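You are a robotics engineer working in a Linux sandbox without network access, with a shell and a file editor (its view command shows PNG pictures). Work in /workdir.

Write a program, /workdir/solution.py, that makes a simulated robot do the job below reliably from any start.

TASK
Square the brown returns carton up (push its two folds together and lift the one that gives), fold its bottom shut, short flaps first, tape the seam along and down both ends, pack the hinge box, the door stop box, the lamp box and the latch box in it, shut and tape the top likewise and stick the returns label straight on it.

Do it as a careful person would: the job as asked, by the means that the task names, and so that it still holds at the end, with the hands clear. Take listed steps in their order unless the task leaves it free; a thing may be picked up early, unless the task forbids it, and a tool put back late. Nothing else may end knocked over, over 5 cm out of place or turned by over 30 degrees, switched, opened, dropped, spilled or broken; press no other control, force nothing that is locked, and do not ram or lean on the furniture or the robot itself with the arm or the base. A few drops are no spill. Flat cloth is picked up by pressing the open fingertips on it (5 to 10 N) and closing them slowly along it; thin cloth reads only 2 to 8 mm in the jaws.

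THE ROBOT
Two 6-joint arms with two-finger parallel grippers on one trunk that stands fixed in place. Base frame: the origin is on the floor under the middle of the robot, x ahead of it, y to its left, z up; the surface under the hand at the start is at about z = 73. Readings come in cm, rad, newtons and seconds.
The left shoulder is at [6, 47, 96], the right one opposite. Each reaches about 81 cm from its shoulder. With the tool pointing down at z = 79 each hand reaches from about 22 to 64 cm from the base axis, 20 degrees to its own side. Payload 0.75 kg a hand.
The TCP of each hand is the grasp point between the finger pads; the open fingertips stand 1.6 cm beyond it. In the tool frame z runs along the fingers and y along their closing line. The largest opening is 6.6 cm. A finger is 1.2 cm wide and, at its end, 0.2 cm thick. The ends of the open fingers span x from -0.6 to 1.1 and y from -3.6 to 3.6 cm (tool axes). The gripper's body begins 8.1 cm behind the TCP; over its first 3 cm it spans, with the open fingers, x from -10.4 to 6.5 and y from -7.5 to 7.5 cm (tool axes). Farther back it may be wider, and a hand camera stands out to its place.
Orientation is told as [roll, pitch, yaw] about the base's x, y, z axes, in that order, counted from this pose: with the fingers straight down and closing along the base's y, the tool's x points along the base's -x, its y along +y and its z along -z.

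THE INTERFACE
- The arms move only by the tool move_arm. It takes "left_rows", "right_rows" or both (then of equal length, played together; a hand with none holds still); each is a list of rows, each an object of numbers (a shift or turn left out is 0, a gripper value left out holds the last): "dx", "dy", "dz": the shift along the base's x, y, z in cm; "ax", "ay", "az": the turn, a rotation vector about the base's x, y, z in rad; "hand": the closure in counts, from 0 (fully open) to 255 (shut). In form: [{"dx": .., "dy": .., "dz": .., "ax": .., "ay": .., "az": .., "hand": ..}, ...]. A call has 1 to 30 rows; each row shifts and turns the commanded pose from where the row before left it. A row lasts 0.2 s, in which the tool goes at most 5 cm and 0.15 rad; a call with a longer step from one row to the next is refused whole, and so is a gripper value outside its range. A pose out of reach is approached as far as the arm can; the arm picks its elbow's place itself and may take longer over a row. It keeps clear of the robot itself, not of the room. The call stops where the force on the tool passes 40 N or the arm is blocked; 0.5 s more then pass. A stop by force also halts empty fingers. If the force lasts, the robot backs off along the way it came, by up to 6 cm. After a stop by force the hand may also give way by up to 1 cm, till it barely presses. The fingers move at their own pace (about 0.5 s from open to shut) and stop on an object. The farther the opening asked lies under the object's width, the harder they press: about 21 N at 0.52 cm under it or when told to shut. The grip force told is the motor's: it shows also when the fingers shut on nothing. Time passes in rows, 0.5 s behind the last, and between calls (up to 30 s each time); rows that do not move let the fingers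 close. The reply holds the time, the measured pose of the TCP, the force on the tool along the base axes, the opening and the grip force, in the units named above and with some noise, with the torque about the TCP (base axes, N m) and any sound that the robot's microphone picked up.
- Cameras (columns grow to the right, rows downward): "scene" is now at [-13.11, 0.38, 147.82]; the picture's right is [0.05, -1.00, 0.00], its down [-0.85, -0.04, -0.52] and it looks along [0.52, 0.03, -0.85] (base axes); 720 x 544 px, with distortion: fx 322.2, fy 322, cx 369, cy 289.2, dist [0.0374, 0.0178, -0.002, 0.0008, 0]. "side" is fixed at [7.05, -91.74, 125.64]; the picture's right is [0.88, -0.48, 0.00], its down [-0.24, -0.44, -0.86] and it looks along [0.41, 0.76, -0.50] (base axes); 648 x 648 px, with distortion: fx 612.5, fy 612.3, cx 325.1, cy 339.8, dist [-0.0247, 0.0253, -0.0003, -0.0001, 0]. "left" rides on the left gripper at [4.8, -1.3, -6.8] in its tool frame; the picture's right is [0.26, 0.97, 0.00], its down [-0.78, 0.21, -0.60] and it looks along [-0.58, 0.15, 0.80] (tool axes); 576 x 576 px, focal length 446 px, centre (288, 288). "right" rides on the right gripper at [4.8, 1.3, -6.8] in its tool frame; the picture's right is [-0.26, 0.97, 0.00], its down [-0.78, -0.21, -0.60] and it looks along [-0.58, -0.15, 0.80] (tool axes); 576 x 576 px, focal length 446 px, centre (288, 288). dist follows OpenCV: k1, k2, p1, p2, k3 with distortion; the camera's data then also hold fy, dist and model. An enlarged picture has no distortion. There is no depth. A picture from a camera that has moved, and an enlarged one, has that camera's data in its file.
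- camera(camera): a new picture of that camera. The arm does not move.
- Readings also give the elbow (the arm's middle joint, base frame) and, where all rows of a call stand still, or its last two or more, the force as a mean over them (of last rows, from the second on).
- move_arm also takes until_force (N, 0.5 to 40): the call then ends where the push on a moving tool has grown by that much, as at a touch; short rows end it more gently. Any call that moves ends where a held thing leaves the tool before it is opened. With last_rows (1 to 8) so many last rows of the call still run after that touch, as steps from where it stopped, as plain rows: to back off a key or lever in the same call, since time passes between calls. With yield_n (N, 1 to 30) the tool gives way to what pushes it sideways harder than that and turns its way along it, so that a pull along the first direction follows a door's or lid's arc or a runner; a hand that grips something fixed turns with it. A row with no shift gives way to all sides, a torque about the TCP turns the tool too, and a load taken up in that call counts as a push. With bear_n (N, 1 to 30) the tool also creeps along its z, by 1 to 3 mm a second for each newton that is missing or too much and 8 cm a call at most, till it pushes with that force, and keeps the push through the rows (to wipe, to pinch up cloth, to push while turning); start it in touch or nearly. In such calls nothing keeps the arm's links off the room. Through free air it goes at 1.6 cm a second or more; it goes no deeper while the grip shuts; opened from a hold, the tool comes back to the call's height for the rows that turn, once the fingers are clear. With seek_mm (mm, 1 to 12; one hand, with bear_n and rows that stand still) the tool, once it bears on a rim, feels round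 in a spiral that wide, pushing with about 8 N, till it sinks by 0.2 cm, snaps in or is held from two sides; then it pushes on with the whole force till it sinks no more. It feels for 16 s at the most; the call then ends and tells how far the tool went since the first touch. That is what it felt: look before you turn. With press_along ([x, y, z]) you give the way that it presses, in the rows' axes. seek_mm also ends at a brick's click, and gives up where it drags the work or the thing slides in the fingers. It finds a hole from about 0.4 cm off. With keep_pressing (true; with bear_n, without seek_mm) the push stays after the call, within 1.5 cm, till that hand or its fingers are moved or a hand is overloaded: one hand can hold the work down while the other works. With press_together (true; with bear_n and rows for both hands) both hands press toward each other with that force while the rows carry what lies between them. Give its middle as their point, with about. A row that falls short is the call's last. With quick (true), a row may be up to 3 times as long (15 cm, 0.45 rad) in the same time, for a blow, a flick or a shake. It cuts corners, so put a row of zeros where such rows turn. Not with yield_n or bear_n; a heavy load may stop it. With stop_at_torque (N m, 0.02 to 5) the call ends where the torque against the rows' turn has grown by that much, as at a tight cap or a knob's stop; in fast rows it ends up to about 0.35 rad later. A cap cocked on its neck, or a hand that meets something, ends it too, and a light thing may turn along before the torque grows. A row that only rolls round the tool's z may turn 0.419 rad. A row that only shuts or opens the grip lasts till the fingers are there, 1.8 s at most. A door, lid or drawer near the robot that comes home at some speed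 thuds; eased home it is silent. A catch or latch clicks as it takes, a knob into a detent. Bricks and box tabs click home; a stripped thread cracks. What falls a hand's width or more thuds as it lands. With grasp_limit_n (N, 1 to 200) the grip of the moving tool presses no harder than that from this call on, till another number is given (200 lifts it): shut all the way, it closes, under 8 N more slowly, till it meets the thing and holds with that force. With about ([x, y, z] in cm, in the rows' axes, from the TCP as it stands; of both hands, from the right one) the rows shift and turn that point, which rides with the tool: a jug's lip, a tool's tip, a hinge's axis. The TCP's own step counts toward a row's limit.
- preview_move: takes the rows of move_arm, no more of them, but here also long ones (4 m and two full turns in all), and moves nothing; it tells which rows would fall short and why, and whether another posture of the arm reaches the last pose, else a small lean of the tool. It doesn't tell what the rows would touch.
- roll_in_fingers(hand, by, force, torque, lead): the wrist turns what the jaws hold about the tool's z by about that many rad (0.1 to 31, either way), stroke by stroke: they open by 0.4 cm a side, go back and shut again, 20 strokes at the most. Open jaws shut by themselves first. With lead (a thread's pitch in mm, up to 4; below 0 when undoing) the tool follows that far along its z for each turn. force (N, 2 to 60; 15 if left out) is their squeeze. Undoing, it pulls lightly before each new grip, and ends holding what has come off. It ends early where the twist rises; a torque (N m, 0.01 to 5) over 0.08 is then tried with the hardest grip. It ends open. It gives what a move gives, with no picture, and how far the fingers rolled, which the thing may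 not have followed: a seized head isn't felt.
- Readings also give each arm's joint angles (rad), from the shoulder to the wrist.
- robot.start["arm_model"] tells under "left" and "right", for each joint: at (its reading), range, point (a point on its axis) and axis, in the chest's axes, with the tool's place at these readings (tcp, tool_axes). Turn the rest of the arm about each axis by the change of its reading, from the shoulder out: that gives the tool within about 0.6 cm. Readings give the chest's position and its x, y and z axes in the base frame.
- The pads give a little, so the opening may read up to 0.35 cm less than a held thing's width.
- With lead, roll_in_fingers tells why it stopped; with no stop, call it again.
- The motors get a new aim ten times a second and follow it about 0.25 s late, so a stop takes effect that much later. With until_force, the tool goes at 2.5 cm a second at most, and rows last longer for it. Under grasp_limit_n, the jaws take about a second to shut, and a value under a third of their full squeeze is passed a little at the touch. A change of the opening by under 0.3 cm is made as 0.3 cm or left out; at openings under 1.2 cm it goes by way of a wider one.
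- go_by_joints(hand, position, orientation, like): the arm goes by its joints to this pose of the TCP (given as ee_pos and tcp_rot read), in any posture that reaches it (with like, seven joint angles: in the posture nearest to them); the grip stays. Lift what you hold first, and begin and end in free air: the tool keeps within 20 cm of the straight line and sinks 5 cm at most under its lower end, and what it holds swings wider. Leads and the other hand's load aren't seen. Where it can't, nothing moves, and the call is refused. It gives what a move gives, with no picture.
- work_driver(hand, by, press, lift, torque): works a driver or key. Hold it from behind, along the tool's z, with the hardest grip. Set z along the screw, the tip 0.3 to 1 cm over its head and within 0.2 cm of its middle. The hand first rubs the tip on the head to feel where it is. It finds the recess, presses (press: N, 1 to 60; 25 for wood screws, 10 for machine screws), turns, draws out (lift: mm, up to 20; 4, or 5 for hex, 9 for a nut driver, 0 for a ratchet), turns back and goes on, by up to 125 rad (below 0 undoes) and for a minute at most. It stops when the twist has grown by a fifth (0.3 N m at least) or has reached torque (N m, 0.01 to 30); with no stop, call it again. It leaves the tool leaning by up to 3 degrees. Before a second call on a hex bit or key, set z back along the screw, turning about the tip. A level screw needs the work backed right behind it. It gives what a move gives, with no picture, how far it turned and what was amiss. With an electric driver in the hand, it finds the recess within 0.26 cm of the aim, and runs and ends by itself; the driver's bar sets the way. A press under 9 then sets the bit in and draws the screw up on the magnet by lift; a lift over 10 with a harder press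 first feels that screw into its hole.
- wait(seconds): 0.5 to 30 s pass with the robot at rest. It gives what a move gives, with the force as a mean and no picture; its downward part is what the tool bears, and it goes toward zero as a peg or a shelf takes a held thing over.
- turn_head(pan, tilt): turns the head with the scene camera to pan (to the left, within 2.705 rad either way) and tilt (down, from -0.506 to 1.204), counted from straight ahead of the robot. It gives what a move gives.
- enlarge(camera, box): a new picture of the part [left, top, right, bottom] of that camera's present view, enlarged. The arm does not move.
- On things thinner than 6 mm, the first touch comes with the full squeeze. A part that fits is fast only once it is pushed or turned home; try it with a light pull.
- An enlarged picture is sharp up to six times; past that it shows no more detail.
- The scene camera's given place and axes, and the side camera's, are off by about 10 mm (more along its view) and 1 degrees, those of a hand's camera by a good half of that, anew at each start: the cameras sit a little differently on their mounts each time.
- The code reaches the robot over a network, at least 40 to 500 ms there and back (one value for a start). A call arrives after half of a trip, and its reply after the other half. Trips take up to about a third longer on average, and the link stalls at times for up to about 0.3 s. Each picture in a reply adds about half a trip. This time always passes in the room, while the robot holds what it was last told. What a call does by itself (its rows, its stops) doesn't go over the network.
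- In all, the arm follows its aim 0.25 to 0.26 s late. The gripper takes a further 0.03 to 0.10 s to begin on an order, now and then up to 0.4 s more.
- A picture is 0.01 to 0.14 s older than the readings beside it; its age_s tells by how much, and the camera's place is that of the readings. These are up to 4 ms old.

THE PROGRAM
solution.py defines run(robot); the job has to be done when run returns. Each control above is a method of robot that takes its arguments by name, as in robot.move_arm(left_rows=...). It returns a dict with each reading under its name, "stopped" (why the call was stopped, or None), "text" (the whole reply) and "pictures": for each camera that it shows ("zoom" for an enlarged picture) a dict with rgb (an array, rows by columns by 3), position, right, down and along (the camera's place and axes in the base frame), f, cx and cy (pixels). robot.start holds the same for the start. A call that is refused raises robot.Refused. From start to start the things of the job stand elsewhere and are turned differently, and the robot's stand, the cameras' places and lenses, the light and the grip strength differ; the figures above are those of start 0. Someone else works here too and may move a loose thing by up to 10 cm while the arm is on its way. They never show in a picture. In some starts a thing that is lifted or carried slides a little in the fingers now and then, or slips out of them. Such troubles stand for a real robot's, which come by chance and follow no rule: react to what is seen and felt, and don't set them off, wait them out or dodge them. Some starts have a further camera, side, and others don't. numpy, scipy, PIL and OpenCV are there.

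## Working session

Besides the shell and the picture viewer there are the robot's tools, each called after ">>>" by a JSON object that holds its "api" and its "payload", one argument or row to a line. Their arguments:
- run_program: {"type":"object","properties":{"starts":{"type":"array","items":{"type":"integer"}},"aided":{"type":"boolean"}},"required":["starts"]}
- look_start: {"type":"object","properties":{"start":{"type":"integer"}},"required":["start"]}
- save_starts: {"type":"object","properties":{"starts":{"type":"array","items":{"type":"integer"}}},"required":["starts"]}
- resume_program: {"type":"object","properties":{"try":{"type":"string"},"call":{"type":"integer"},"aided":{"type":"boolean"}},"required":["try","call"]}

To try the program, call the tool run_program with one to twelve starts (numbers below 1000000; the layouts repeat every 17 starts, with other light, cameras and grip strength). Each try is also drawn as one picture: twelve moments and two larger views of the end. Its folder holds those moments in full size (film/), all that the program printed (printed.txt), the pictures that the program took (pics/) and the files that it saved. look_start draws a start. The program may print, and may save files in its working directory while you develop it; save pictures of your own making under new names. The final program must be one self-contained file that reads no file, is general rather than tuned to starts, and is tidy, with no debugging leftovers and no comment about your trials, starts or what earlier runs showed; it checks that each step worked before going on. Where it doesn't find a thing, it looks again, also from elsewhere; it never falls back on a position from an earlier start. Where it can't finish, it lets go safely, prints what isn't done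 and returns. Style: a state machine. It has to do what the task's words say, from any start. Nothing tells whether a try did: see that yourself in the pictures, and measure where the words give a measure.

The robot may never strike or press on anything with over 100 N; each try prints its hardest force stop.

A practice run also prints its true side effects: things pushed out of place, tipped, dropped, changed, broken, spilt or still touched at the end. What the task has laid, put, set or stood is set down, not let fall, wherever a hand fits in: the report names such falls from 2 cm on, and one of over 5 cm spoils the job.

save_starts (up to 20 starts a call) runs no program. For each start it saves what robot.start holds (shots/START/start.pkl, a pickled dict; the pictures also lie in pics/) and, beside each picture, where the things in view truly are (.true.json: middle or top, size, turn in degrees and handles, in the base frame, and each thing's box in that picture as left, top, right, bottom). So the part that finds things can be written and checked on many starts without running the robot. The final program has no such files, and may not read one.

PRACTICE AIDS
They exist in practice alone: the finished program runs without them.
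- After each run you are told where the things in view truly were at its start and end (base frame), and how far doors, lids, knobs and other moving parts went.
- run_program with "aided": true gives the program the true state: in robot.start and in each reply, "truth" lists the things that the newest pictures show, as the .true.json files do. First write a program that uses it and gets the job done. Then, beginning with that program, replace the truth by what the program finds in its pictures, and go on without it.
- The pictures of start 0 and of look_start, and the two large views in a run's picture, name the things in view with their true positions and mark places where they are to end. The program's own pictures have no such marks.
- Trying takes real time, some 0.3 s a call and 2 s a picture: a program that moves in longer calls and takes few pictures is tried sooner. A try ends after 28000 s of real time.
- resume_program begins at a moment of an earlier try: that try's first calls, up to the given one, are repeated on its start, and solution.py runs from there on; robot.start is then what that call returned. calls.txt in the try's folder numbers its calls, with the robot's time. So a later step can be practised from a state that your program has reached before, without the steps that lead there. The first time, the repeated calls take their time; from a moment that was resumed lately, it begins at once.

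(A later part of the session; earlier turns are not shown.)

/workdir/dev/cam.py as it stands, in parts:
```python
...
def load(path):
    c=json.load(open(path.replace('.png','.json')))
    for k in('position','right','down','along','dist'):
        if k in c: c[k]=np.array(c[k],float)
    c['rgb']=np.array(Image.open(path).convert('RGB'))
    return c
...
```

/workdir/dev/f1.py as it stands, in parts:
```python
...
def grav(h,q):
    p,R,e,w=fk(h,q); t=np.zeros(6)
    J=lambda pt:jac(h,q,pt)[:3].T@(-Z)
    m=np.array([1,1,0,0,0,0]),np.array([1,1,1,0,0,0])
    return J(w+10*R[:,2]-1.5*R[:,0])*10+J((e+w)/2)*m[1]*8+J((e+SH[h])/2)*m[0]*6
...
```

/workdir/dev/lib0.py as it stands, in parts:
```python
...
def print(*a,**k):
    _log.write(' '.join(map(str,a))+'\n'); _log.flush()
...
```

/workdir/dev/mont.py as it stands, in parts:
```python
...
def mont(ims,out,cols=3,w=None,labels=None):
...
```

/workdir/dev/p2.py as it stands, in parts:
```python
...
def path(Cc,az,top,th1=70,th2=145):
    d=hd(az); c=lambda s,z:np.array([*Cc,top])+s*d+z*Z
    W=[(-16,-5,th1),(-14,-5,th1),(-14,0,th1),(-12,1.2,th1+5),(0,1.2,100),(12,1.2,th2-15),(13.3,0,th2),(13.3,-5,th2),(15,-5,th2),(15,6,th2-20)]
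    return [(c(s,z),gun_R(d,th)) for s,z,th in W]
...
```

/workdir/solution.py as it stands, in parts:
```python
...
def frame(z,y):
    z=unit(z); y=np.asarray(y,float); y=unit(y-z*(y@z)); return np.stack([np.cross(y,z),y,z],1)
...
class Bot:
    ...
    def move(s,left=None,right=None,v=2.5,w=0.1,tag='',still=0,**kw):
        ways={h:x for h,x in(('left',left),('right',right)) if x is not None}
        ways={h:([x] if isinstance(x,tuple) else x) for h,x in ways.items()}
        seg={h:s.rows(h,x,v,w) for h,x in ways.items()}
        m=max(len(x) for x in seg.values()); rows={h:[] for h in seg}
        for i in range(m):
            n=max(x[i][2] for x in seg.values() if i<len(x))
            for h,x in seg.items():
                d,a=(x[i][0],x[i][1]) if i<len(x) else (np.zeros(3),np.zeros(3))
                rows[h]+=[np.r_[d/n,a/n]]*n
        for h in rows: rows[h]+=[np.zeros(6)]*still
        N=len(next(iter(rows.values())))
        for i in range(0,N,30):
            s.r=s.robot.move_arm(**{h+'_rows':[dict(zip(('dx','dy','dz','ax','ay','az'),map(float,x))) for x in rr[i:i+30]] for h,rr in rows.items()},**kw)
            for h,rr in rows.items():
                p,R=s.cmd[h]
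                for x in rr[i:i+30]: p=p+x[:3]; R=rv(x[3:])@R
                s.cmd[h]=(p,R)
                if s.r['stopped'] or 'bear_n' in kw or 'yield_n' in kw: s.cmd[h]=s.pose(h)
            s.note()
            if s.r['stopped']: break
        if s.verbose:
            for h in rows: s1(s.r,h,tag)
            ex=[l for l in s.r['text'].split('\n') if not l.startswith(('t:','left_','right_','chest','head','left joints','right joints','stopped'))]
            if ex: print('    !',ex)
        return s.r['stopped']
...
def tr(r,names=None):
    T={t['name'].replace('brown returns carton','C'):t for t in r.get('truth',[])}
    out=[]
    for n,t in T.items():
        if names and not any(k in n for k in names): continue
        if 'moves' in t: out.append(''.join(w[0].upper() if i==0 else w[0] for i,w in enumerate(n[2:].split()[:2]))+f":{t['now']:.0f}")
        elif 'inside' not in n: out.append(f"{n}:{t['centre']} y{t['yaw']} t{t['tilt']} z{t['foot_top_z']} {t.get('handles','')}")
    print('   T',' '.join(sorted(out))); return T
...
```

View /workdir/v/a.png

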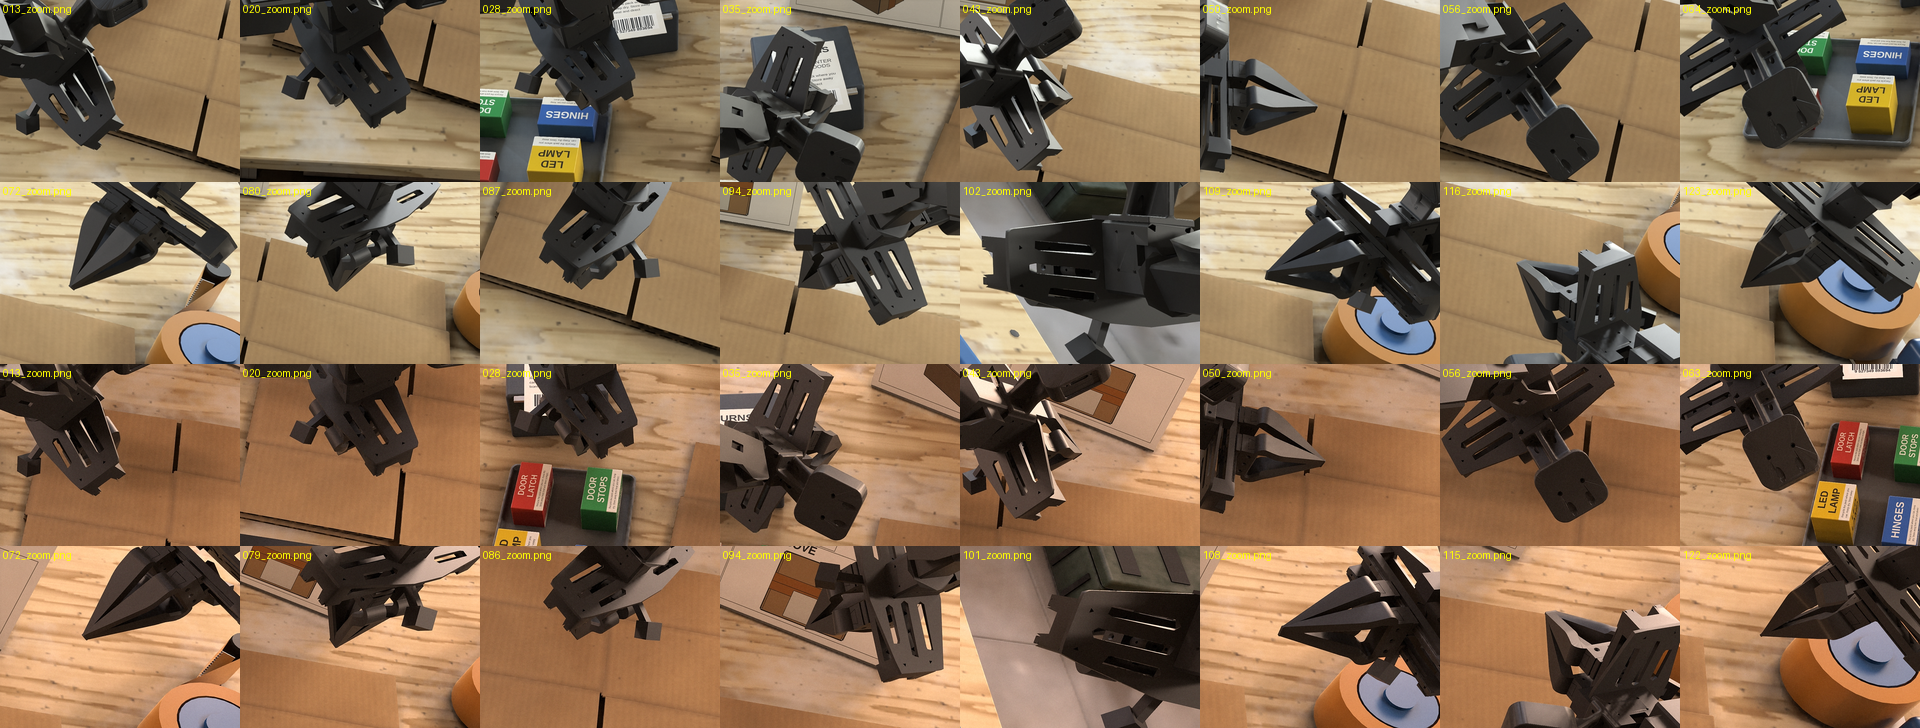

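```bash
cd /workdir
ls runs/063_start2/pics | head -12; cat runs/063_start2/pics/013_zoom.json; echo; head -c 900 shots/2/pics/*scene.true.json; echo; cat dev/fit.py | head -50; python3 -c "
import cv2;print(cv2.imread('runs/063_start2/pics/013_zoom.png').shape, cv2.__version__)"; python3 -c "import numba" ; python3 --version; cat runs/063_start2/printed.txt | head
```

```text
000_left.json
000_left.png
000_right.json
000_right.png
000_scene.json
000_scene.png
000_side.json
000_side.png
006_scene.json
006_scene.png
013_zoom.json
013_zoom.png
{"position": [-12.91, 1.29, 148.13], "right": [0.1633, -0.9866, 0.0], "down": [-0.8215, -0.136, -0.5538], "along": [0.5464, 0.0905, -0.8326], "f": 2188.7, "cx": -27.5, "cy": 408.9, "age_s": 0.052}
{"time_s": 0.0, "things": [{"name": "brown returns carton", "centre": [37.4, -9.4, 73.2], "size": [24.0, 10.1, 0.4], "yaw": -93.0, "tilt": 0, "foot_top_z": [73.0, 73.3]}, {"name": "hinge box", "centre": [29.4, 10.7, 74.9], "size": [6.4, 4.0, 3.0], "yaw": 3.0, "tilt": 0, "foot_top_z": [73.4, 76.4], "box": [343, 288, 362, 316]}, {"name": "brown returns carton inside", "top": [32.9, -9.1, 81.8], "size": [22.8, 15.8], "yaw": -93.0}, {"name": "door stop box", "centre": [39.6, 11.2, 75.4], "size": [6.0, 4.0, 4.0], "yaw": 3.0, "tilt": 0, "foot_top_z": [73.4, 77.4], "box": [348, 255, 366, 283]}, {"name": "lamp box", "centre": [29.0, 18.5, 76.3], "size": [5.0, 4.4, 5.8], "yaw": 3.0, "tilt": 0, "foot_top_z": [73.4, 79.2], "box": [310, 281, 333, 311]}, {"name": "latch box", "centre": [39.2, 19.2, 75.1], "size": [6.6, 3.6, 3.4], "yaw": 3.0, "tilt": 0, "foot_top_z": [73.4, 76.8], "box": [319, 252, 33
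from geo import *
import pickle,glob
def jac(h,q):
    p,R,_,_=fk(h,q); J=np.zeros((6,6))
    for i in range(6):
        d=q.copy(); d[i]+=1e-5; p1,R1,_,_=fk(h,d); J[:3,i]=(p1-p)/1e-5/100; J[3:,i]=lg(R1@R.T)/1e-5
    return J
D={h:[] for h in SH}
for f in ['runs/010_start0','runs/015_start15','runs/016_start14','runs/016_start15','runs/017_start14']:
    fh=open('/workdir/'+f+'/hist.pkl','rb'); prev=None
    while 1:
        try: cmd,r=pickle.load(fh)
        except EOFError: break
        if r['stopped'] or 'short' in str(r.get('text','')): break
        for h in SH:
            q=q6(r,h); s=ik(h,*cmd[h]); s0=ik(h,*pose(r,h))
            if s and s0 and prev is not None:
                qc=min(s,key=lambda x:abs(x-q).max()); qm=min(s0,key=lambda x:abs(x-q).max())
                tau=jac(h,q).T@np.r_[r[h+'_force'],r[h+'_ft_torque']]
                D[h].append(np.r_[qc-qm,tau,q-q6(prev,h),q-qm,np.linalg.norm(r[h+'_force'])])
        prev=r
for h in SH:
    A=np.array(D[h]); print(h,len(A),'q-ik',abs(A[:,18:24]).mean(0)*1000)
    for i in range(6):
        c=np.polyfit(A[:,i],A[:,6+i],1); res=A[:,6+i]-np.polyval(c,A[:,i])
        m=(abs(A[:,12+i])>0.03)&(A[:,24]<13)
        print(i,'K %.1f off %.2f res %.2f  range %.3f'%(-c[0],c[1],res.std(),A[:,i].std()),' lag(mrad) +:',np.round(A[m&(A[:,12+i]>0),i]*1000).astype(int)[:12],'-:',np.round(A[m&(A[:,12+i]<0),i]*1000).astype(int)[:12])
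(546, 720, 3) 4.12.0
Python 3.13.15Traceback (most recent call last):
  File "<string>", line 1, in <module>
    import numba
ModuleNotFoundError: No module named 'numba'
```

```bash
cd /workdir && python3 - <<'E'
import glob,cv2,sys
sys.path.insert(0,'dev'); from mont import mont
ims=[];L=[]
for r in (18,23,25,28,35,39,41,50,53,55,57,62):
    f=sorted(glob.glob('runs/%03d_start14/pics/*scene.png'%r))
    if len(f)>1:
        im=cv2.imread(f[-1])[150:400,330:600,::-1]; ims.append(cv2.resize(im,None,fx=2,fy=2,interpolation=cv2.INTER_CUBIC)); L.append(str(r))
mont(ims,'v/a.png',4,480,L)
E
```

```text
(no output)
```

View /workdir/v/a.png

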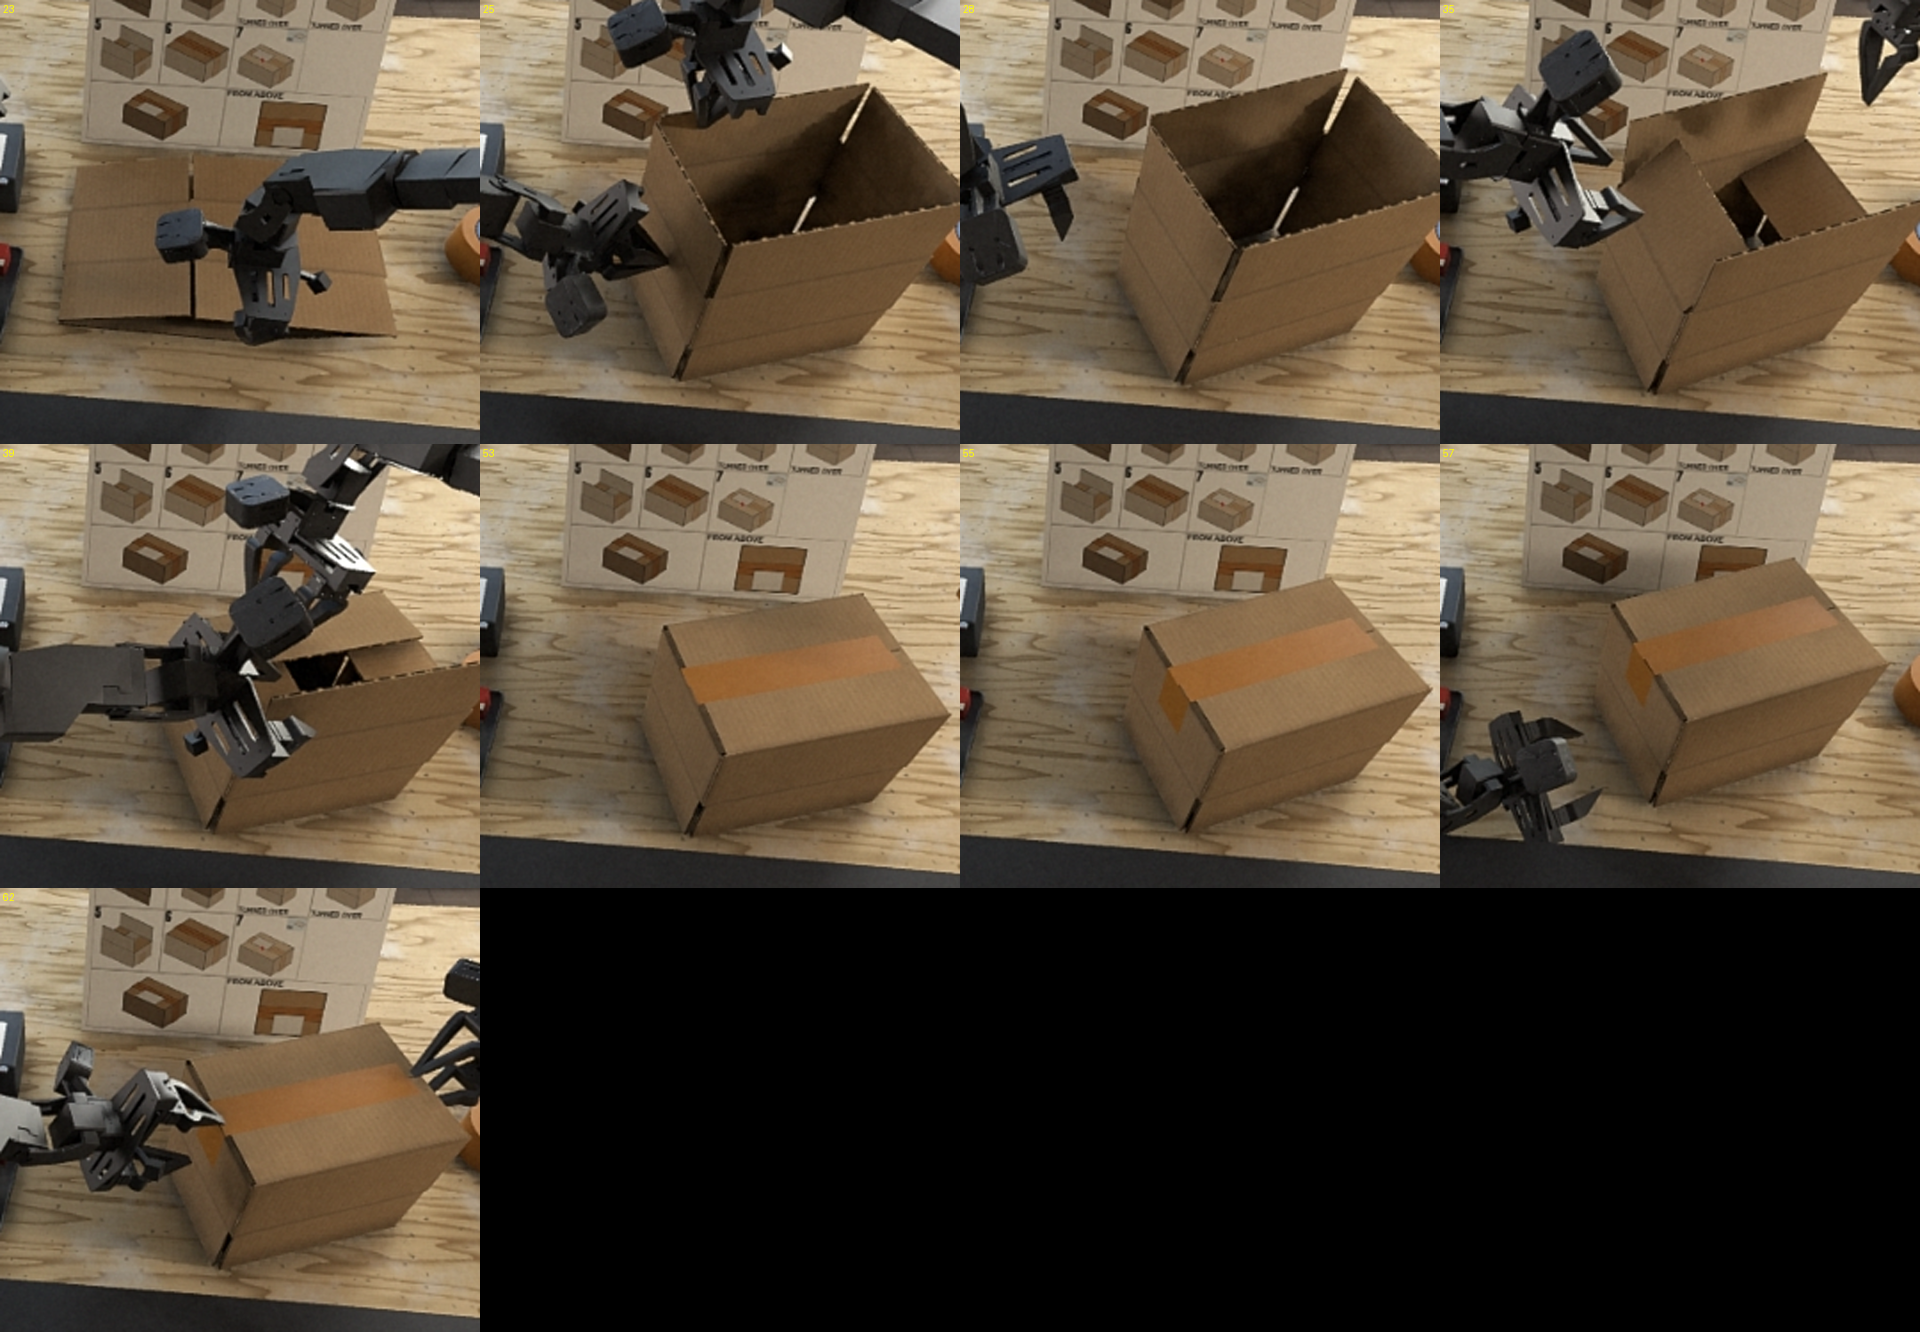

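```bash
mkdir -p /workdir/src && cd /workdir && cat > src/a_base.py <<'E'
"""Set up, pack, tape and label a returns carton with two arms.

Lengths are in cm and forces in N. Joint angles are in rad, all other angles in degrees.
"""
import itertools
from dataclasses import dataclass, field, replace
from typing import NamedTuple

import cv2
import numpy as np
from scipy.optimize import least_squares
from scipy.spatial.transform import Rotation

X, Y, Z = np.eye(3)
LEFT, RIGHT = HANDS = ("left", "right")
BENCH = 73.0
OPEN, SHUT = 0, 255
JAW = 6.6


class Trouble(Exception):
    """A step did not go as planned; the state machine looks again and goes on from what it sees."""


# ---------------------------------------------------------------- geometry

def sin(a):
    return np.sin(np.radians(a))


def cos(a):
    return np.cos(np.radians(a))


def wrap(a, period=360):
    return (a + period / 2) % period - period / 2


def norm(v):
    return np.linalg.norm(v, axis=-1)


def unit(v):
    return np.asarray(v, float) / norm(v)[..., None]


def heading(az):
    return np.stack([cos(az), sin(az), np.zeros_like(az, float)], -1)


def azimuth(v):
    return np.degrees(np.arctan2(v[..., 1], v[..., 0]))


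def level(p, z=0.0):
    return np.array([p[0], p[1], z])


def exp(v):
    return Rotation.from_rotvec(v).as_matrix()


def log(R):
    return Rotation.from_matrix(R).as_rotvec()


def turn(axis, angle):
    return exp(np.radians(angle) * np.asarray(axis, float))


def axes(z, y):
    z = unit(z)
    y = unit(y - z * (y @ z))
    return np.stack([np.cross(y, z), y, z], 1)


def tool(az, tilt, roll=0):
    """Tool axes: pointing toward az, tilt off straight down; at roll 0 the jaws close level."""
    return axes(sin(tilt) * heading(az) - cos(tilt) * Z, heading(az + 90)) @ turn(Z, roll)


class Pose(NamedTuple):
    p: np.ndarray
    R: np.ndarray

    def at(self, local):
        return self.p + np.asarray(local, float) @ self.R.T

    def local(self, point):
        return (np.asarray(point, float) - self.p) @ self.R

    def shifted(self, by):
        return Pose(self.p + by, self.R)

    def back(self, by):
        return self.shifted(-by * self.R[:, 2])

    def turned(self, axis, angle, about):
        R = turn(axis, angle)
        return Pose(about + R @ (self.p - about), R @ self.R)

    def toward(self, other, share):
        return Pose(self.p + share * (other.p - self.p), exp(share * log(other.R @ self.R.T)) @ self.R)

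    def __matmul__(self, other):
        return Pose(self.at(other.p), self.R @ other.R)

    def inverse(self):
        return Pose(-self.p @ self.R, self.R.T)


def placing(local, point, R):
    """The pose with axes R whose local point lies at the given one."""
    return Pose(np.asarray(point, float) - R @ np.asarray(local, float), R)


def tip(point, R, side=0, opening=JAW):
    """The pose with the fingertips' middle, or with one fingertip, at a point."""
    return placing((0, side * opening / 2, 1.6), point, R)


# ---------------------------------------------------------------- arm model

SHOULDER = {LEFT: np.array([6, 47, 96.0]), RIGHT: np.array([6, -47, 96.0])}
MIRROR = {LEFT: np.array([-1, 1, 1, -1, 1, -1]), RIGHT: np.ones(6)}
LOWEST = np.array([-3.05, -1.81, 0.3, -3.02, -1.8, -3.02])
HIGHEST = np.array([3.05, 1.2, 3.05, 3.02, 2.16, 3.02])
STIFFNESS = np.array([85, 270, 200, 55, 75, 22.0])
SAG = np.array([0, 2.7, 1.9, 10, 7.5, 0]) / 1000
FRICTION = np.array([4.3, 5.5, 8.5, 4, 3.2, 6.5]) / 1000
LOAD_FRICTION = np.array([0, 0.9, 0, 0, 0, 0]) / 1000
DOWN = np.diag([-1.0, 1, -1])


def spin(axis, angle):
    i, j = (axis + 1) % 3, (axis + 2) % 3
    R = np.zeros(np.shape(angle) + (3, 3))
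    R[..., axis, axis] = 1
    R[..., i, i] = R[..., j, j] = np.cos(angle)
    R[..., j, i] = np.sin(angle)
    R[..., i, j] = -R[..., j, i]
    return R


def links(hand, q):
    """Elbow, wrist and the axes behind each joint, for one posture or many."""
    q = q * MIRROR[hand]
    frames = list(itertools.accumulate((spin(a, q[..., j]) for j, a in enumerate((2, 1, 1, 2, 1, 2))), np.matmul))
    elbow = SHOULDER[hand] + frames[1] @ np.array([6, 0, 30.0])
    return elbow, elbow + 30 * frames[2][..., 2], frames


def forward(hand, q):
    _, wrist, frames = links(hand, q)
    return Pose(wrist + 20 * frames[5][..., 2], frames[5])


def inverse(hand, pose):
    """Both postures for a pose, whatever the joints' ranges; none where it is too far."""
    w = pose.p - 20 * pose.R[:, 2] - SHOULDER[hand]
    d, upper = norm(w), np.hypot(6, 30)
    if not 2 < d < upper + 29.99:
        return []
    bend = np.arctan2(6, 30)
    q1 = np.arctan2(w[1], w[0])
    q2 = np.arctan2(np.hypot(w[0], w[1]), w[2]) - np.arccos((upper ** 2 + d * d - 900) / (2 * upper * d)) - bend
    q3 = np.pi - np.arccos((upper ** 2 + 900 - d * d) / (60 * upper)) + bend
    M = (spin(2, q1) @ spin(1, q2 + q3)).T @ pose.R
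    return [MIRROR[hand] * [q1, q2, q3, np.arctan2(s * M[1, 2], s * M[0, 2]), s * np.arccos(np.clip(M[2, 2], -1, 1)),
                            np.arctan2(s * M[2, 1], -s * M[2, 0])] for s in (1, -1)]


def joint_room(q):
    return np.minimum(q - LOWEST, HIGHEST - q).min(-1)


def nearest_posture(hand, pose, q):
    """The posture for a pose that the arm comes to from q without a jump."""
    options = [q + wrap(s - q, 2 * np.pi) for s in inverse(hand, pose)]
    return min(options, key=lambda s: abs(s - q).sum(), default=None)


def between(start, poses, step, twist):
    """The straight way through the poses, in short steps."""
    out = []
    for goal in poses:
        n = steps_needed(start, goal, step, twist)
        out += [start.toward(goal, (i + 1) / n) for i in range(n)]
        start = goal
    return out


def steps_needed(a, b, step, twist):
    return max(1, int(np.ceil(max(norm(b.p - a.p) / step, norm(log(b.R @ a.R.T)) / twist) - 1e-6)))


def follow(hand, q, poses):
    """The postures along the straight way through the poses; None where it leaves the arm's reach."""
    out = [q]
    for pose in between(forward(hand, q), poses, 2, 0.08):
        out.append(nearest_posture(hand, pose, out[-1]))
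        if out[-1] is None:
            return None
    return np.array(out)


def joint_torques(hand, q, point, force):
    elbow, wrist, frames = links(hand, q)
    origins = np.array([SHOULDER[hand]] * 2 + [elbow] + [wrist] * 3)
    directions = np.array([R[:, a] for R, a in zip(frames, (2, 1, 1, 2, 1, 2))]) * MIRROR[hand][:, None]
    return np.cross(directions, (point - origins) / 100) @ force


def weight_torques(hand, q):
    elbow, wrist, frames = links(hand, q)
    index = np.arange(6)
    return (joint_torques(hand, q, wrist + frames[5] @ [-1.5, 0, 10], -10 * Z)
            + joint_torques(hand, q, (elbow + wrist) / 2, -8 * Z) * (index < 3)
            + joint_torques(hand, q, (elbow + SHOULDER[hand]) / 2, -6 * Z) * (index < 2))


# ---------------------------------------------------------------- keeping clear

class Block(NamedTuple):
    pose: Pose
    half: np.ndarray


def block(centre, size, az=0.0):
    return Block(Pose(np.asarray(centre, float), turn(Z, az)), np.asarray(size, float) / 2)


FURNITURE = [block((60, 0, BENCH - 10), (120, 240, 20)), block((-3, 0, 73.3), (40, 124, 20)),
             Block(placing((-5, 0, -25), (59, -20, BENCH), turn(Y, 15)), np.array([5, 30, 25.0]))]


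def hand_balls(hand, opening):
    """Balls (x, y, z, radius) round the gripper in the tool frame."""
    y = opening / 2
    balls = [(x, s * (y + dy), z, r) for s in (1, -1) for x, dy, z, r in (
        (0.1, 0.1, 1.1, 0.6), (0, 0.4, -0.6, 1.1), (0, 0.8, -2.8, 1.7), (0, 1.3, -5.6, 2.3))]
    balls += [(x, y, -9.4, 1.9) for x in (-1.9, 1.3) for y in (-5.9, -3, 0, 3, 5.9)]
    balls += [(5.2, 1.4 if hand == RIGHT else -1.4, -7.9, 1.7), (-8.8, 0, -12, 3.3), (-5, 0, -12.5, 2.5)]
    balls += [(0, 0, z, 3.8) for z in (-13.5, -17, -21)]
    return np.array(balls)


def arm_balls(hand, q, carried):
    """Centres and radii of the balls round an arm, for one posture or many."""
    elbow, wrist, frames = links(hand, q)
    R = frames[5]
    centres = (wrist + 20 * R[..., 2])[..., None, :] + carried[:, :3] @ np.swapaxes(R, -1, -2)
    share = np.linspace(0, 0.85, 6)[:, None]
    fore = elbow[..., None, :] + share * (wrist - elbow)[..., None, :]
    upper = elbow[..., None, :] + share[1:4] * (SHOULDER[hand] - elbow)[..., None, :]
    return np.concatenate([centres, fore, upper], -2), np.r_[carried[:, 3], [3.6] * 9]


class Space:
    """What one arm has to keep clear of."""

    def __init__(self, hand, carried, blocks, other=None):
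        self.hand, self.carried, self.other = hand, carried, other
        self.origins = np.array([b.pose.p for b in blocks])
        self.axes = np.array([b.pose.R for b in blocks])
        self.halves = np.array([b.half for b in blocks])

    def gaps(self, q):
        """The balls' centres, and the gap from each ball to each obstacle."""
        centres, radii = arm_balls(self.hand, q, self.carried)
        out = abs(np.einsum("...bi,bij->...bj", centres[..., None, :] - self.origins, self.axes)) - self.halves
        gaps = norm(np.maximum(out, 0)) + np.minimum(out.max(-1), 0)
        if self.other is not None:
            apart = (norm(centres[..., None, :] - self.other[0]) - self.other[1]).min(-1)
            gaps = np.concatenate([gaps, apart[..., None]], -1)
        return centres, gaps - radii[:, None]

    def room(self, q):
        return self.gaps(q)[1].min()

    def path(self, start, goal, rng, margin=2.5):
        """Postures to pass on straight joint moves from start to goal, or None."""
        ends = [self.gaps(start), self.gaps(goal)]

        def free(a, b):
            q = np.linspace(a, b, int(abs(b - a) @ [30, 30, 25, 10, 12, 8]) + 3)
            for part in (q[::5], q):
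                centres, gaps = self.gaps(part)
                need = np.minimum(*(g + 0.2 * norm(centres - c)[..., None] - 0.6 for c, g in ends))
                if (gaps < np.minimum(need, margin)).any():
                    return False
            return True

        def length(*way):
            return sum(norm((b - a) * [3, 3, 2, 1, 1, 0.7]) for a, b in zip(way, way[1:]))

        if free(start, goal):
            return [goal]
        firsts, lasts = [], []
        for spread in (0.15, 0.3, 0.5, 0.8):
            vias = start + rng.uniform(-0.1, 1.1, (120, 1)) * (goal - start)
            vias += spread * (rng.normal(size=vias.shape) * [0.7, 0.5, 0.7, 1, 1, 1] - [0, 0.5, 0, 0, 0, 0])
            for via in sorted(vias[joint_room(vias) > 0.1], key=lambda v: length(start, v, goal)):
                first, last = free(start, via), free(via, goal)
                if first and last:
                    return [via, goal]
                firsts += [via] * first
                lasts += [via] * last
            pairs = sorted(itertools.product(firsts, lasts), key=lambda ab: length(start, *ab, goal))
            for a, b in pairs[:150]:
                if free(a, b):
                    return [a, b, goal]
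        return None
E
cat > src/b_arms.py <<'E'


# ---------------------------------------------------------------- the arms

class Push(NamedTuple):
    """A pose at which the hand also pushes with a force, at the TCP or at another point."""
    pose: Pose
    force: np.ndarray = np.zeros(3)
    point: np.ndarray = None


class Arms:
    """Moves the soft arms, making up for their sag and friction, and keeps their readings."""

    def __init__(self, robot):
        self.robot, self.reply = robot, robot.start
        self.rng = np.random.default_rng(0)
        self.aim = {h: self.pose(h) for h in HANDS}
        self.goal = {h: Push(self.pose(h)) for h in HANDS}
        self.drift = {h: np.zeros(6) for h in HANDS}
        self.bias = {h: np.zeros(3) for h in HANDS}
        self.load = {h: np.zeros((0, 4)) for h in HANDS}
        self.sounds = ""

    def pose(self, hand):
        R = Rotation.from_euler("xyz", self.reply[hand + "_tcp_rot"]).as_matrix() @ DOWN
        return Pose(np.array(self.reply[hand + "_ee_pos"], float), R)

    def posture(self, hand):
        return np.delete(np.array(self.reply[hand + "_joint angles"], float), 2)

    def opening(self, hand):
        return self.reply[hand + "_gripper_width"]

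    def force(self, hand):
        return np.array(self.reply[hand + "_force"], float)

    def carried(self, hand):
        return np.vstack([hand_balls(hand, self.opening(hand)), self.load[hand]])

    def balls(self, hand):
        return arm_balls(hand, self.posture(hand), self.carried(hand))

    def space(self, hand, blocks, alone=False):
        other = None if alone else self.balls(LEFT if hand == RIGHT else RIGHT)
        return Space(hand, self.carried(hand), FURNITURE + list(blocks), other)

    def call(self, name, **arguments):
        try:
            self.reply = getattr(self.robot, name)(**arguments)
        except self.robot.Refused as refusal:
            raise Trouble(f"{name} was refused: {refusal}")
        self.sounds += " ".join(line for line in self.reply["text"].splitlines() if line.startswith("heard"))
        return self.reply["stopped"] or ("out of reach" if "out of reach" in self.reply["text"] else None)

    def heard(self):
        """The sounds since this was last asked."""
        sounds, self.sounds = self.sounds, ""
        return sounds

    def take_stock(self, hand):
        """Starts afresh from where the hand stands, after a move that the robot ended or steered."""
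        self.aim[hand], self.goal[hand] = self.pose(hand), Push(self.pose(hand))
        self.bias[hand] = np.zeros(3)

    def commanded(self, hand, q, drift, push):
        """The posture to command so that the arm stands at q, having moved that way, and pushes."""
        weight = weight_torques(hand, q)
        point = push.pose.p if push.point is None else push.point
        return (q - SAG * weight + drift * (FRICTION + LOAD_FRICTION * abs(weight))
                + joint_torques(hand, q, point, push.force) / STIFFNESS)

    def commands(self, hand, pushes):
        q = nearest_posture(hand, self.goal[hand].pose, self.posture(hand))
        q, drift, out = self.posture(hand) if q is None else q, self.drift[hand], []
        for push in pushes:
            last, q = q, nearest_posture(hand, push.pose, q)
            if q is None or joint_room(q) < -0.03 and abs(q[4]) > 0.35:
                raise Trouble(f"the {hand} arm can't reach {push.pose.p.round()}")
            drift = np.clip(drift + (q - last) / 0.003, -1, 1)
            command = self.commanded(hand, q, drift, push)
            command[2] = max(command[2], 0.3)
            out.append(forward(hand, command).shifted(self.bias[hand]))
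        return out, drift

    def move(self, left=None, right=None, step=2.0, twist=0.09, grip=None, rest=0, **options):
        """Moves the hands in step along straight ways through poses or pushes; tells why it ended early."""
        ways = {h: [w] if isinstance(w, tuple) else list(w) for h, w in zip(HANDS, (left, right)) if w is not None}
        count = max(map(len, ways.values()))
        last, fine = {h: self.goal[h] for h in ways}, {h: [] for h in ways}
        for i in range(count):
            goals = {h: w[min(i, len(w) - 1)] for h, w in ways.items()}
            goals = {h: g if isinstance(g, Push) else Push(g) for h, g in goals.items()}
            n = max(max(steps_needed(last[h].pose, g.pose, step, twist), int(norm(g.force - last[h].force) / 4))
                    for h, g in goals.items())
            for h, g in goals.items():
                for share in np.arange(1, n + 1) / n:
                    pose = last[h].pose.toward(g.pose, share)
                    point = None if g.point is None else pose.at(g.pose.local(g.point))
                    fine[h].append(Push(pose, last[h].force + share * (g.force - last[h].force), point))
            last = goals
        planned = {h: self.commands(h, fine[h] + fine[h][-1:] * rest) for h in ways}
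        for h in ways:
            self.goal[h], self.drift[h] = last[h], planned[h][1]
        return self.send({h: planned[h][0] for h in ways}, grip or {}, options)

    def send(self, aims, grip, options):
        rows = {h: [] for h in aims}
        for i in range(len(next(iter(aims.values())))):
            n = max(steps_needed(self.aim[h], aims[h][i], 4.5, 0.14) for h in aims)
            for h in aims:
                old, self.aim[h] = self.aim[h], aims[h][i]
                values = np.r_[self.aim[h].p - old.p, log(self.aim[h].R @ old.R.T)] / n
                rows[h] += [row(values, grip.get(h))] * n
        for i in range(0, len(rows[h]), 30):
            stop = self.call("move_arm", **{h + "_rows": r[i:i + 30] for h, r in rows.items()}, **options)
            if stop or "bear_n" in options:
                for h in aims:
                    self.take_stock(h)
            if stop:
                return stop
        return None

    def glide(self, left=None, right=None, **options):
        """Like move, for ways on which nothing should stop the hands."""
        stop = self.move(left, right, **options)
        if stop:
            raise Trouble(f"a move ended early: {stop}")

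    def error(self, hand):
        return self.goal[hand].pose.p - self.pose(hand).p

    def settle(self, *hands, tolerance=0.25, tries=2, limit=2.0, free=None):
        """Corrects what is left between the hands and their goals, except along the free direction."""
        for _ in range(tries):
            off = {h: self.error(h) if free is None else self.error(h) - free * (self.error(h) @ free) for h in hands}
            off = {h: e for h, e in off.items() if norm(e) > tolerance}
            if not off:
                break
            for h, e in off.items():
                bias = self.bias[h] + e
                self.bias[h] = bias * min(1, limit / norm(bias))
            self.glide(**{h: self.goal[h] for h in off})

    def reach(self, left=None, right=None, tolerance=0.25, **options):
        self.glide(left, right, **options)
        self.settle(*(h for h, way in zip(HANDS, (left, right)) if way is not None), tolerance=tolerance)

    def grip(self, hand, closure, rows=1, limit=None):
        self.call("move_arm", **{hand + "_rows": [{"hand": int(closure)}] * rows},
                  **({} if limit is None else {"grasp_limit_n": limit}))
        return self.opening(hand)

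    def wait(self, seconds=0.5):
        self.call("wait", seconds=seconds)

    def best_posture(self, hand, poses):
        """The posture at the first pose from which the rest are followed best, and its worth."""
        best = None, -np.inf
        for q in inverse(hand, poses[0]):
            way = follow(hand, q, poses[1:])
            if way is not None and joint_room(way).min() > 0:
                jump = abs(np.diff(way, axis=0)).max(initial=0)
                worth = min(joint_room(way).min(), 0.4) - 0.3 * max(jump - 0.3, 0)
                best = max(best, (q, worth - 0.02 * abs(q - self.posture(hand)).sum()), key=lambda b: b[1])
        return best

    def travel(self, hand, poses, blocks, gently=False):
        """Takes a hand round the blocks to the first pose, in a posture that suits the later ones."""
        poses = [poses] if isinstance(poses, Pose) else poses
        goal = self.best_posture(hand, poses)[0]
        if goal is None:
            raise Trouble(f"the {hand} arm has no posture for {poses[0].p.round()}")
        path = self.space(hand, blocks).path(self.posture(hand), goal, self.rng)
        if path is None:
            raise Trouble(f"the {hand} arm has no free way to {poses[0].p.round()}")
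        self.bias[hand] = np.zeros(3)
        for start, end in zip([self.posture(hand)] + path, path):
            way = np.linspace(start, end, int(abs(end - start).max() / 0.1) + 2)
            if gently and abs(way[:, 4]).min() > 0.3:
                self.glide(**{hand: [forward(hand, q) for q in way[1:]]}, step=4, twist=0.12)
                continue
            for q in np.linspace(start, end, int(abs(end - start).max() / (0.6 if gently else 1.3)) + 2)[1:]:
                self.swing(hand, q)

    def swing(self, hand, q):
        self.drift[hand] = np.clip((q - self.posture(hand)) / 0.02, -1, 1)
        self.goal[hand] = Push(forward(hand, q))
        command = np.clip(self.commanded(hand, q, self.drift[hand], self.goal[hand]), LOWEST, HIGHEST)
        aim = forward(hand, command)
        stop = self.call("go_by_joints", hand=hand, position=aim.p.tolist(), like=np.insert(command, 2, 0).tolist(),
                         orientation=Rotation.from_matrix(aim.R @ DOWN).as_euler("xyz").tolist())
        self.aim[hand] = aim
        if stop:
            self.take_stock(hand)
            raise Trouble(f"the {hand} arm was stopped on its way: {stop}")

    def carry_between(self, centre, steps, force):
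        """Both hands press toward each other while the point between them makes the steps."""
        for i in range(0, len(steps), 30):
            rows, before = [row(s) for s in steps[i:i + 30]], self.pose(RIGHT)
            stop = self.call("move_arm", left_rows=rows, right_rows=rows, bear_n=force, press_together=True,
                             about=(centre - before.p).tolist())
            centre = self.pose(RIGHT).at(before.local(centre))
            for hand in HANDS:
                self.take_stock(hand)
            if stop:
                raise Trouble(f"the carry ended early: {stop}")


def row(values, closure=None):
    out = dict(zip(("dx", "dy", "dz", "ax", "ay", "az"), map(float, values)))
    return out if closure is None else {**out, "hand": int(closure)}
E
cat > src/z_dev.py <<'E'


# ================================================================ dev only
import pickle, builtins, traceback, warnings
warnings.filterwarnings('ignore')
np.set_printoptions(precision=1,suppress=True,linewidth=220)
_log=open('log.txt','w')
def print(*a,**k):
    _log.write(' '.join(map(str,a))+'\n'); _log.flush()
class Spy:
    "counts calls, keeps the newest truth, stores pictures' truth"
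    def __init__(s,robot):
        s.robot=robot; s.Refused=robot.Refused; s.start=robot.start; s.T={}; s.last={}; s.n=globals().get('CALL0',0); s.t=robot.start.get('t',0); s.note(robot.start); s.shots=[]; s.tag=''
    def note(s,r):
        s.t=r.get('t',s.t)
        if r.get('truth') and r.get('pictures'):
            s.last={t['name'].replace('brown returns carton','C'):t for t in r['truth']}; s.T.update(s.last)
    def __getattr__(s,name):
        def f(**k):
            s.n+=1; r=getattr(s.robot,name)(**k); s.note(r)
            ex=[l for l in r['text'].split('\n') if l and not l.startswith(('t:','left_','right_','chest','head ','head:','left joints','right joints','stops so far','hardest press'))] if name not in('camera','enlarge') else []
            if ex: print(f'   ! {s.n} {s.t}',str(ex)[:230])
            return r
        return f
def st(a,h,tag=''):
    print(f'  {tag} n={a.robot.n} t={a.robot.t} {h[0]} p{a.pose(h).p} err{a.error(h)} rot{np.degrees(log(a.goal[h].pose.R@a.pose(h).R.T))} F{a.force(h)} w{a.opening(h)} q{a.posture(h)}')
def tr(T,names=('C',)):
    out=[]
    for n,t in T.items():
        if not any(k in n for k in names): continue
        if 'moves' in t: out.append(''.join(w[0].upper() if i==0 else w[0] for i,w in enumerate(n[2:].split()[:2]))+f":{t['now']:.0f}")
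        elif 'inside' not in n: out.append(f"{n}:{t['centre']} y{t['yaw']} t{t['tilt']} z{t['foot_top_z']} {t.get('handles','')}")
    print('   T',' '.join(sorted(out)))
def _proj(c,P):
    P=np.asarray(P,float)-c['position']; return np.array([c['f']*(P@c['right'])/(P@c['along'])+c['cx'],c['f']*(P@c['down'])/(P@c['along'])+c['cy']])
def snap(robot,P,rad=20,cam='side',names=('C',)):
    if not hasattr(Spy,'cams'): Spy.cams={}
    if cam not in Spy.cams: Spy.cams[cam]=robot.start.get('pictures',{}).get(cam) or robot.camera(camera=cam)['pictures'][cam]
    c=Spy.cams[cam]; uv=_proj(c,P); s=c['f']*rad/np.linalg.norm(np.array(P)-c['position']); H,W=c['rgb'].shape[:2]
    r=robot.enlarge(camera=cam,box=[int(max(0,uv[0]-s)),int(max(0,uv[1]-s)),int(min(W,uv[0]+s)),int(min(H,uv[1]+s))]); tr(robot.last,names); return r
E
cat > dev/mx.py <<'E'
# mx.py [CALL]: solution.py = src/a,b,(c) + z_dev + dev/e2.py
import sys,glob
s=''.join(open(f).read() for f in sorted(glob.glob('/workdir/src/[abc]_*.py')))+open('/workdir/src/z_dev.py').read()
if len(sys.argv)>1: s+=f'CALL0={sys.argv[1]}\n'
open('/workdir/solution.py','w').write(s+open('/workdir/dev/e2.py').read()); compile(open('/workdir/solution.py').read(),'s','exec')
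E
cat > dev/e2.py <<'E'
def stand(T):
    C=np.array(T['C']['centre']); e=heading(T['C']['yaw']); m=np.cross(Z,e)
    return level(C+8.5*m),e,m
def run(robot):
  try:
    robot=Spy(robot); a=Arms(robot); a.wait(); robot.camera(camera='scene'); c,e,m=stand(robot.T)
    for h in HANDS: a.take_stock(h)
    things=[block((36.4,18.5,76),(20,15,6.5),-95),block((54.5,15.7,76.7),(12,12,7.6)),block((43.5,-57,76),(30,12,6),10)]
    box=lambda:[block(c+82.4*Z,(24.4,17.4,18.8),azimuth(e))]
    a.glide(**{h:a.pose(h).back(3).shifted(3*Z) for h in HANDS})
    def ends(gap,ang,rise=0):
        out={}
        for h,s in((LEFT,1),(RIGHT,-1)):
            P=c+87*Z-3*m-s*(12.2+gap)*e
            out[h]=tip(P,tool(azimuth(s*e),86)).turned(e,-ang,c+8.7*m+BENCH*Z).shifted(rise*Z)
        return out
    for h in HANDS:
        a.travel(h,[ends(3,0)[h]]+[ends(0,0)[h].turned(e,-x,ends(0,0)[h].p) for x in(0,30,60,90)],things+box()); st(a,h,'travel')
    for h in HANDS: a.grip(h,100)
    a.reach(**ends(.8,0))
    for h in HANDS: st(a,h,'near')
    mid=lambda:(a.pose(LEFT).p+a.pose(RIGHT).p)/2
    a.carry_between(mid(),[np.zeros(6)]*8,7)
    a.carry_between(mid(),[np.r_[0,0,.7,0,0,0]]*6,7); snap(robot,c+85*Z,26)
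    for h in HANDS: st(a,h,'up')
    a.carry_between(mid(),[np.r_[6/18*m,-np.radians(5)*e]]*18,7); snap(robot,c+85*Z,26)
    for h in HANDS: st(a,h,'rolled')
    z=mid()[2]-(BENCH+8.7+3); print('down',z)
    a.carry_between(mid(),[np.r_[0,0,-(z+1)/10,0,0,0]]*10,7); snap(robot,c+85*Z,26)
    for h in HANDS: st(a,h,'down')
    a.glide(**{h:a.pose(h).back(4) for h in HANDS}); snap(robot,c+85*Z,26)
    for h in HANDS: st(a,h,'off')
    for k,v in robot.last.items():
        if k[0]=='C': print(k,{x:y for x,y in v.items() if x in('centre','top','pivot','axis')})
  except Exception: print(traceback.format_exc())
E
python3 dev/mx.py 325
```

```text
(no output)
```

>>> {"api": "resume_program", "payload": {
  "try": "057_start14",
  "call": 325,
  "aided": true
}}

```text
start 14: the program ran to its end; ended at 378 s after 22 calls; force stops 0; side effects: none; picture: runs/064_start14/film.png
truly, at the start (base frame, cm): brown returns carton middle [42.0, -11.8, 73.2], turned -90.0 degrees; hinge box middle [32.9, 24.1, 74.9], turned -95.0 degrees; brown returns carton inside top [37.5, -11.8, 81.8], turned -90.0 degrees; door stop box middle [31.9, 13.9, 75.4], turned -95.0 degrees; lamp box middle [40.7, 23.3, 76.3], turned -95.0 degrees; latch box middle [39.9, 13.1, 75.1], turned -95.0 degrees; returns label middle [51.9, 15.7, 80.5], turned -90.0 degrees; brown returns carton left bottom flap middle [33.0, -8.3, 73.9], turned to 0.0 degrees (shut 90.0, open 0.0); brown returns carton front bottom flap middle [32.6, -11.8, 73.2], turned to 0.0 degrees (shut 90.0, open 0.0); brown returns carton left wall middle [42.0, -8.3, 73.9], turned to 2.0 degrees (shut 90.0, open 0.0); brown returns carton back bottom flap middle [32.6, -28.8, 74.2], turned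 to 0.0 degrees (shut 90.0, open 0.0); brown returns carton back wall middle [42.0, -28.8, 74.2], turned to 178.0 degrees (shut 90.0, open 0.0); brown returns carton left top flap middle [51.0, -8.3, 73.9], turned to 0.0 degrees (shut 90.0, open 0.0); brown returns carton front top flap middle [51.4, -11.8, 73.2], turned to 0.0 degrees (shut 90.0, open 0.0); brown returns carton right bottom flap middle [33.0, -32.3, 73.5], turned to -0.0 degrees (shut 90.0, open 0.0); spares tray middle [36.4, 18.5, 73.6], turned -95.0 degrees
truly, at the end (base frame, cm): brown returns carton middle [42.3, -24.2, 90.5], turned -69.0 degrees; hinge box middle [32.9, 24.1, 74.9], turned -95.0 degrees; door stop box middle [31.9, 13.9, 75.4], turned -95.0 degrees; lamp box middle [40.7, 23.3, 76.3], turned -95.0 degrees; latch box middle [39.9, 13.1, 75.1], turned -95.0 degrees; returns label middle [51.9, 15.7, 80.5], turned -90.0 degrees; brown returns carton right wall middle [46.6, -35.5, 81.8], turned to 90.7 degrees (shut 90.0, open 0.0); brown returns carton left wall middle [37.9, -12.8, 81.9], turned to 90.7 degrees (shut 90.0, open 0.0); brown returns carton left top flap middle [29.5, -15.9, 81.9], turned to -0.7 degrees (shut 90.0, open 0.0); brown returns carton right top flap middle [38.2, -38.7, 81.9], turned to 0.9 degrees (shut 90.0, open 0.0); brown returns carton right bottom flap middle [49.4, -29.8, 81.9], turned to 89.9 degrees (shut 90.0, open 0.0); brown returns carton left bottom flap middle [43.8, -15.1, 81.8], turned to 89.9 degrees (shut 90.0, open 0.0); brown returns carton front bottom flap middle [47.0, -22.4, 86.2], turned to 90.1 degrees (shut 90.0, open 0.0); blue tape gun middle [43.4, -56.9, 75.9], turned 11.0 degrees; brown returns carton back bottom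 flap middle [46.9, -22.2, 77.5], turned to 90.2 degrees (shut 90.0, open 0.0); brown returns carton front top flap middle [33.5, -27.6, 90.4], turned to 1.3 degrees (shut 90.0, open 0.0)
truly, parts that move: brown returns carton left bottom flap turns from 90 (shut) to 0 (open) degrees: 0 at the start, 0 to 90 on the way, 89.9 at the end; brown returns carton front bottom flap turns from 90 (shut) to 0 (open) degrees: 0 at the start, 0 to 90.2 on the way, 90.1 at the end; brown returns carton left wall turns from 90 (shut) to 0 (open) degrees: 2 at the start, 2 to 90.7 on the way, 90.7 at the end; brown returns carton back bottom flap turns from 90 (shut) to 0 (open) degrees: 0 at the start, 0 to 90.2 on the way, 90.2 at the end; brown returns carton back wall turns from 90 (shut) to 0 (open) degrees: 178 at the start, 89.3 to 178 on the way, 89.3 at the end; brown returns carton left top flap turns from 90 (shut) to 0 (open) degrees: 0 at the start, -1 to 0 on the way, -0.7 at the end; brown returns carton front top flap turns from 90 (shut) to 0 (open) degrees: 0 at the start, 0 to 1.4 on the way, 1.3 at the end; brown returns carton right bottom flap turns from 90 (shut) to 0 (open) degrees: -0 at the start, -0 to 90 on the way, 89.9 at the end
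```

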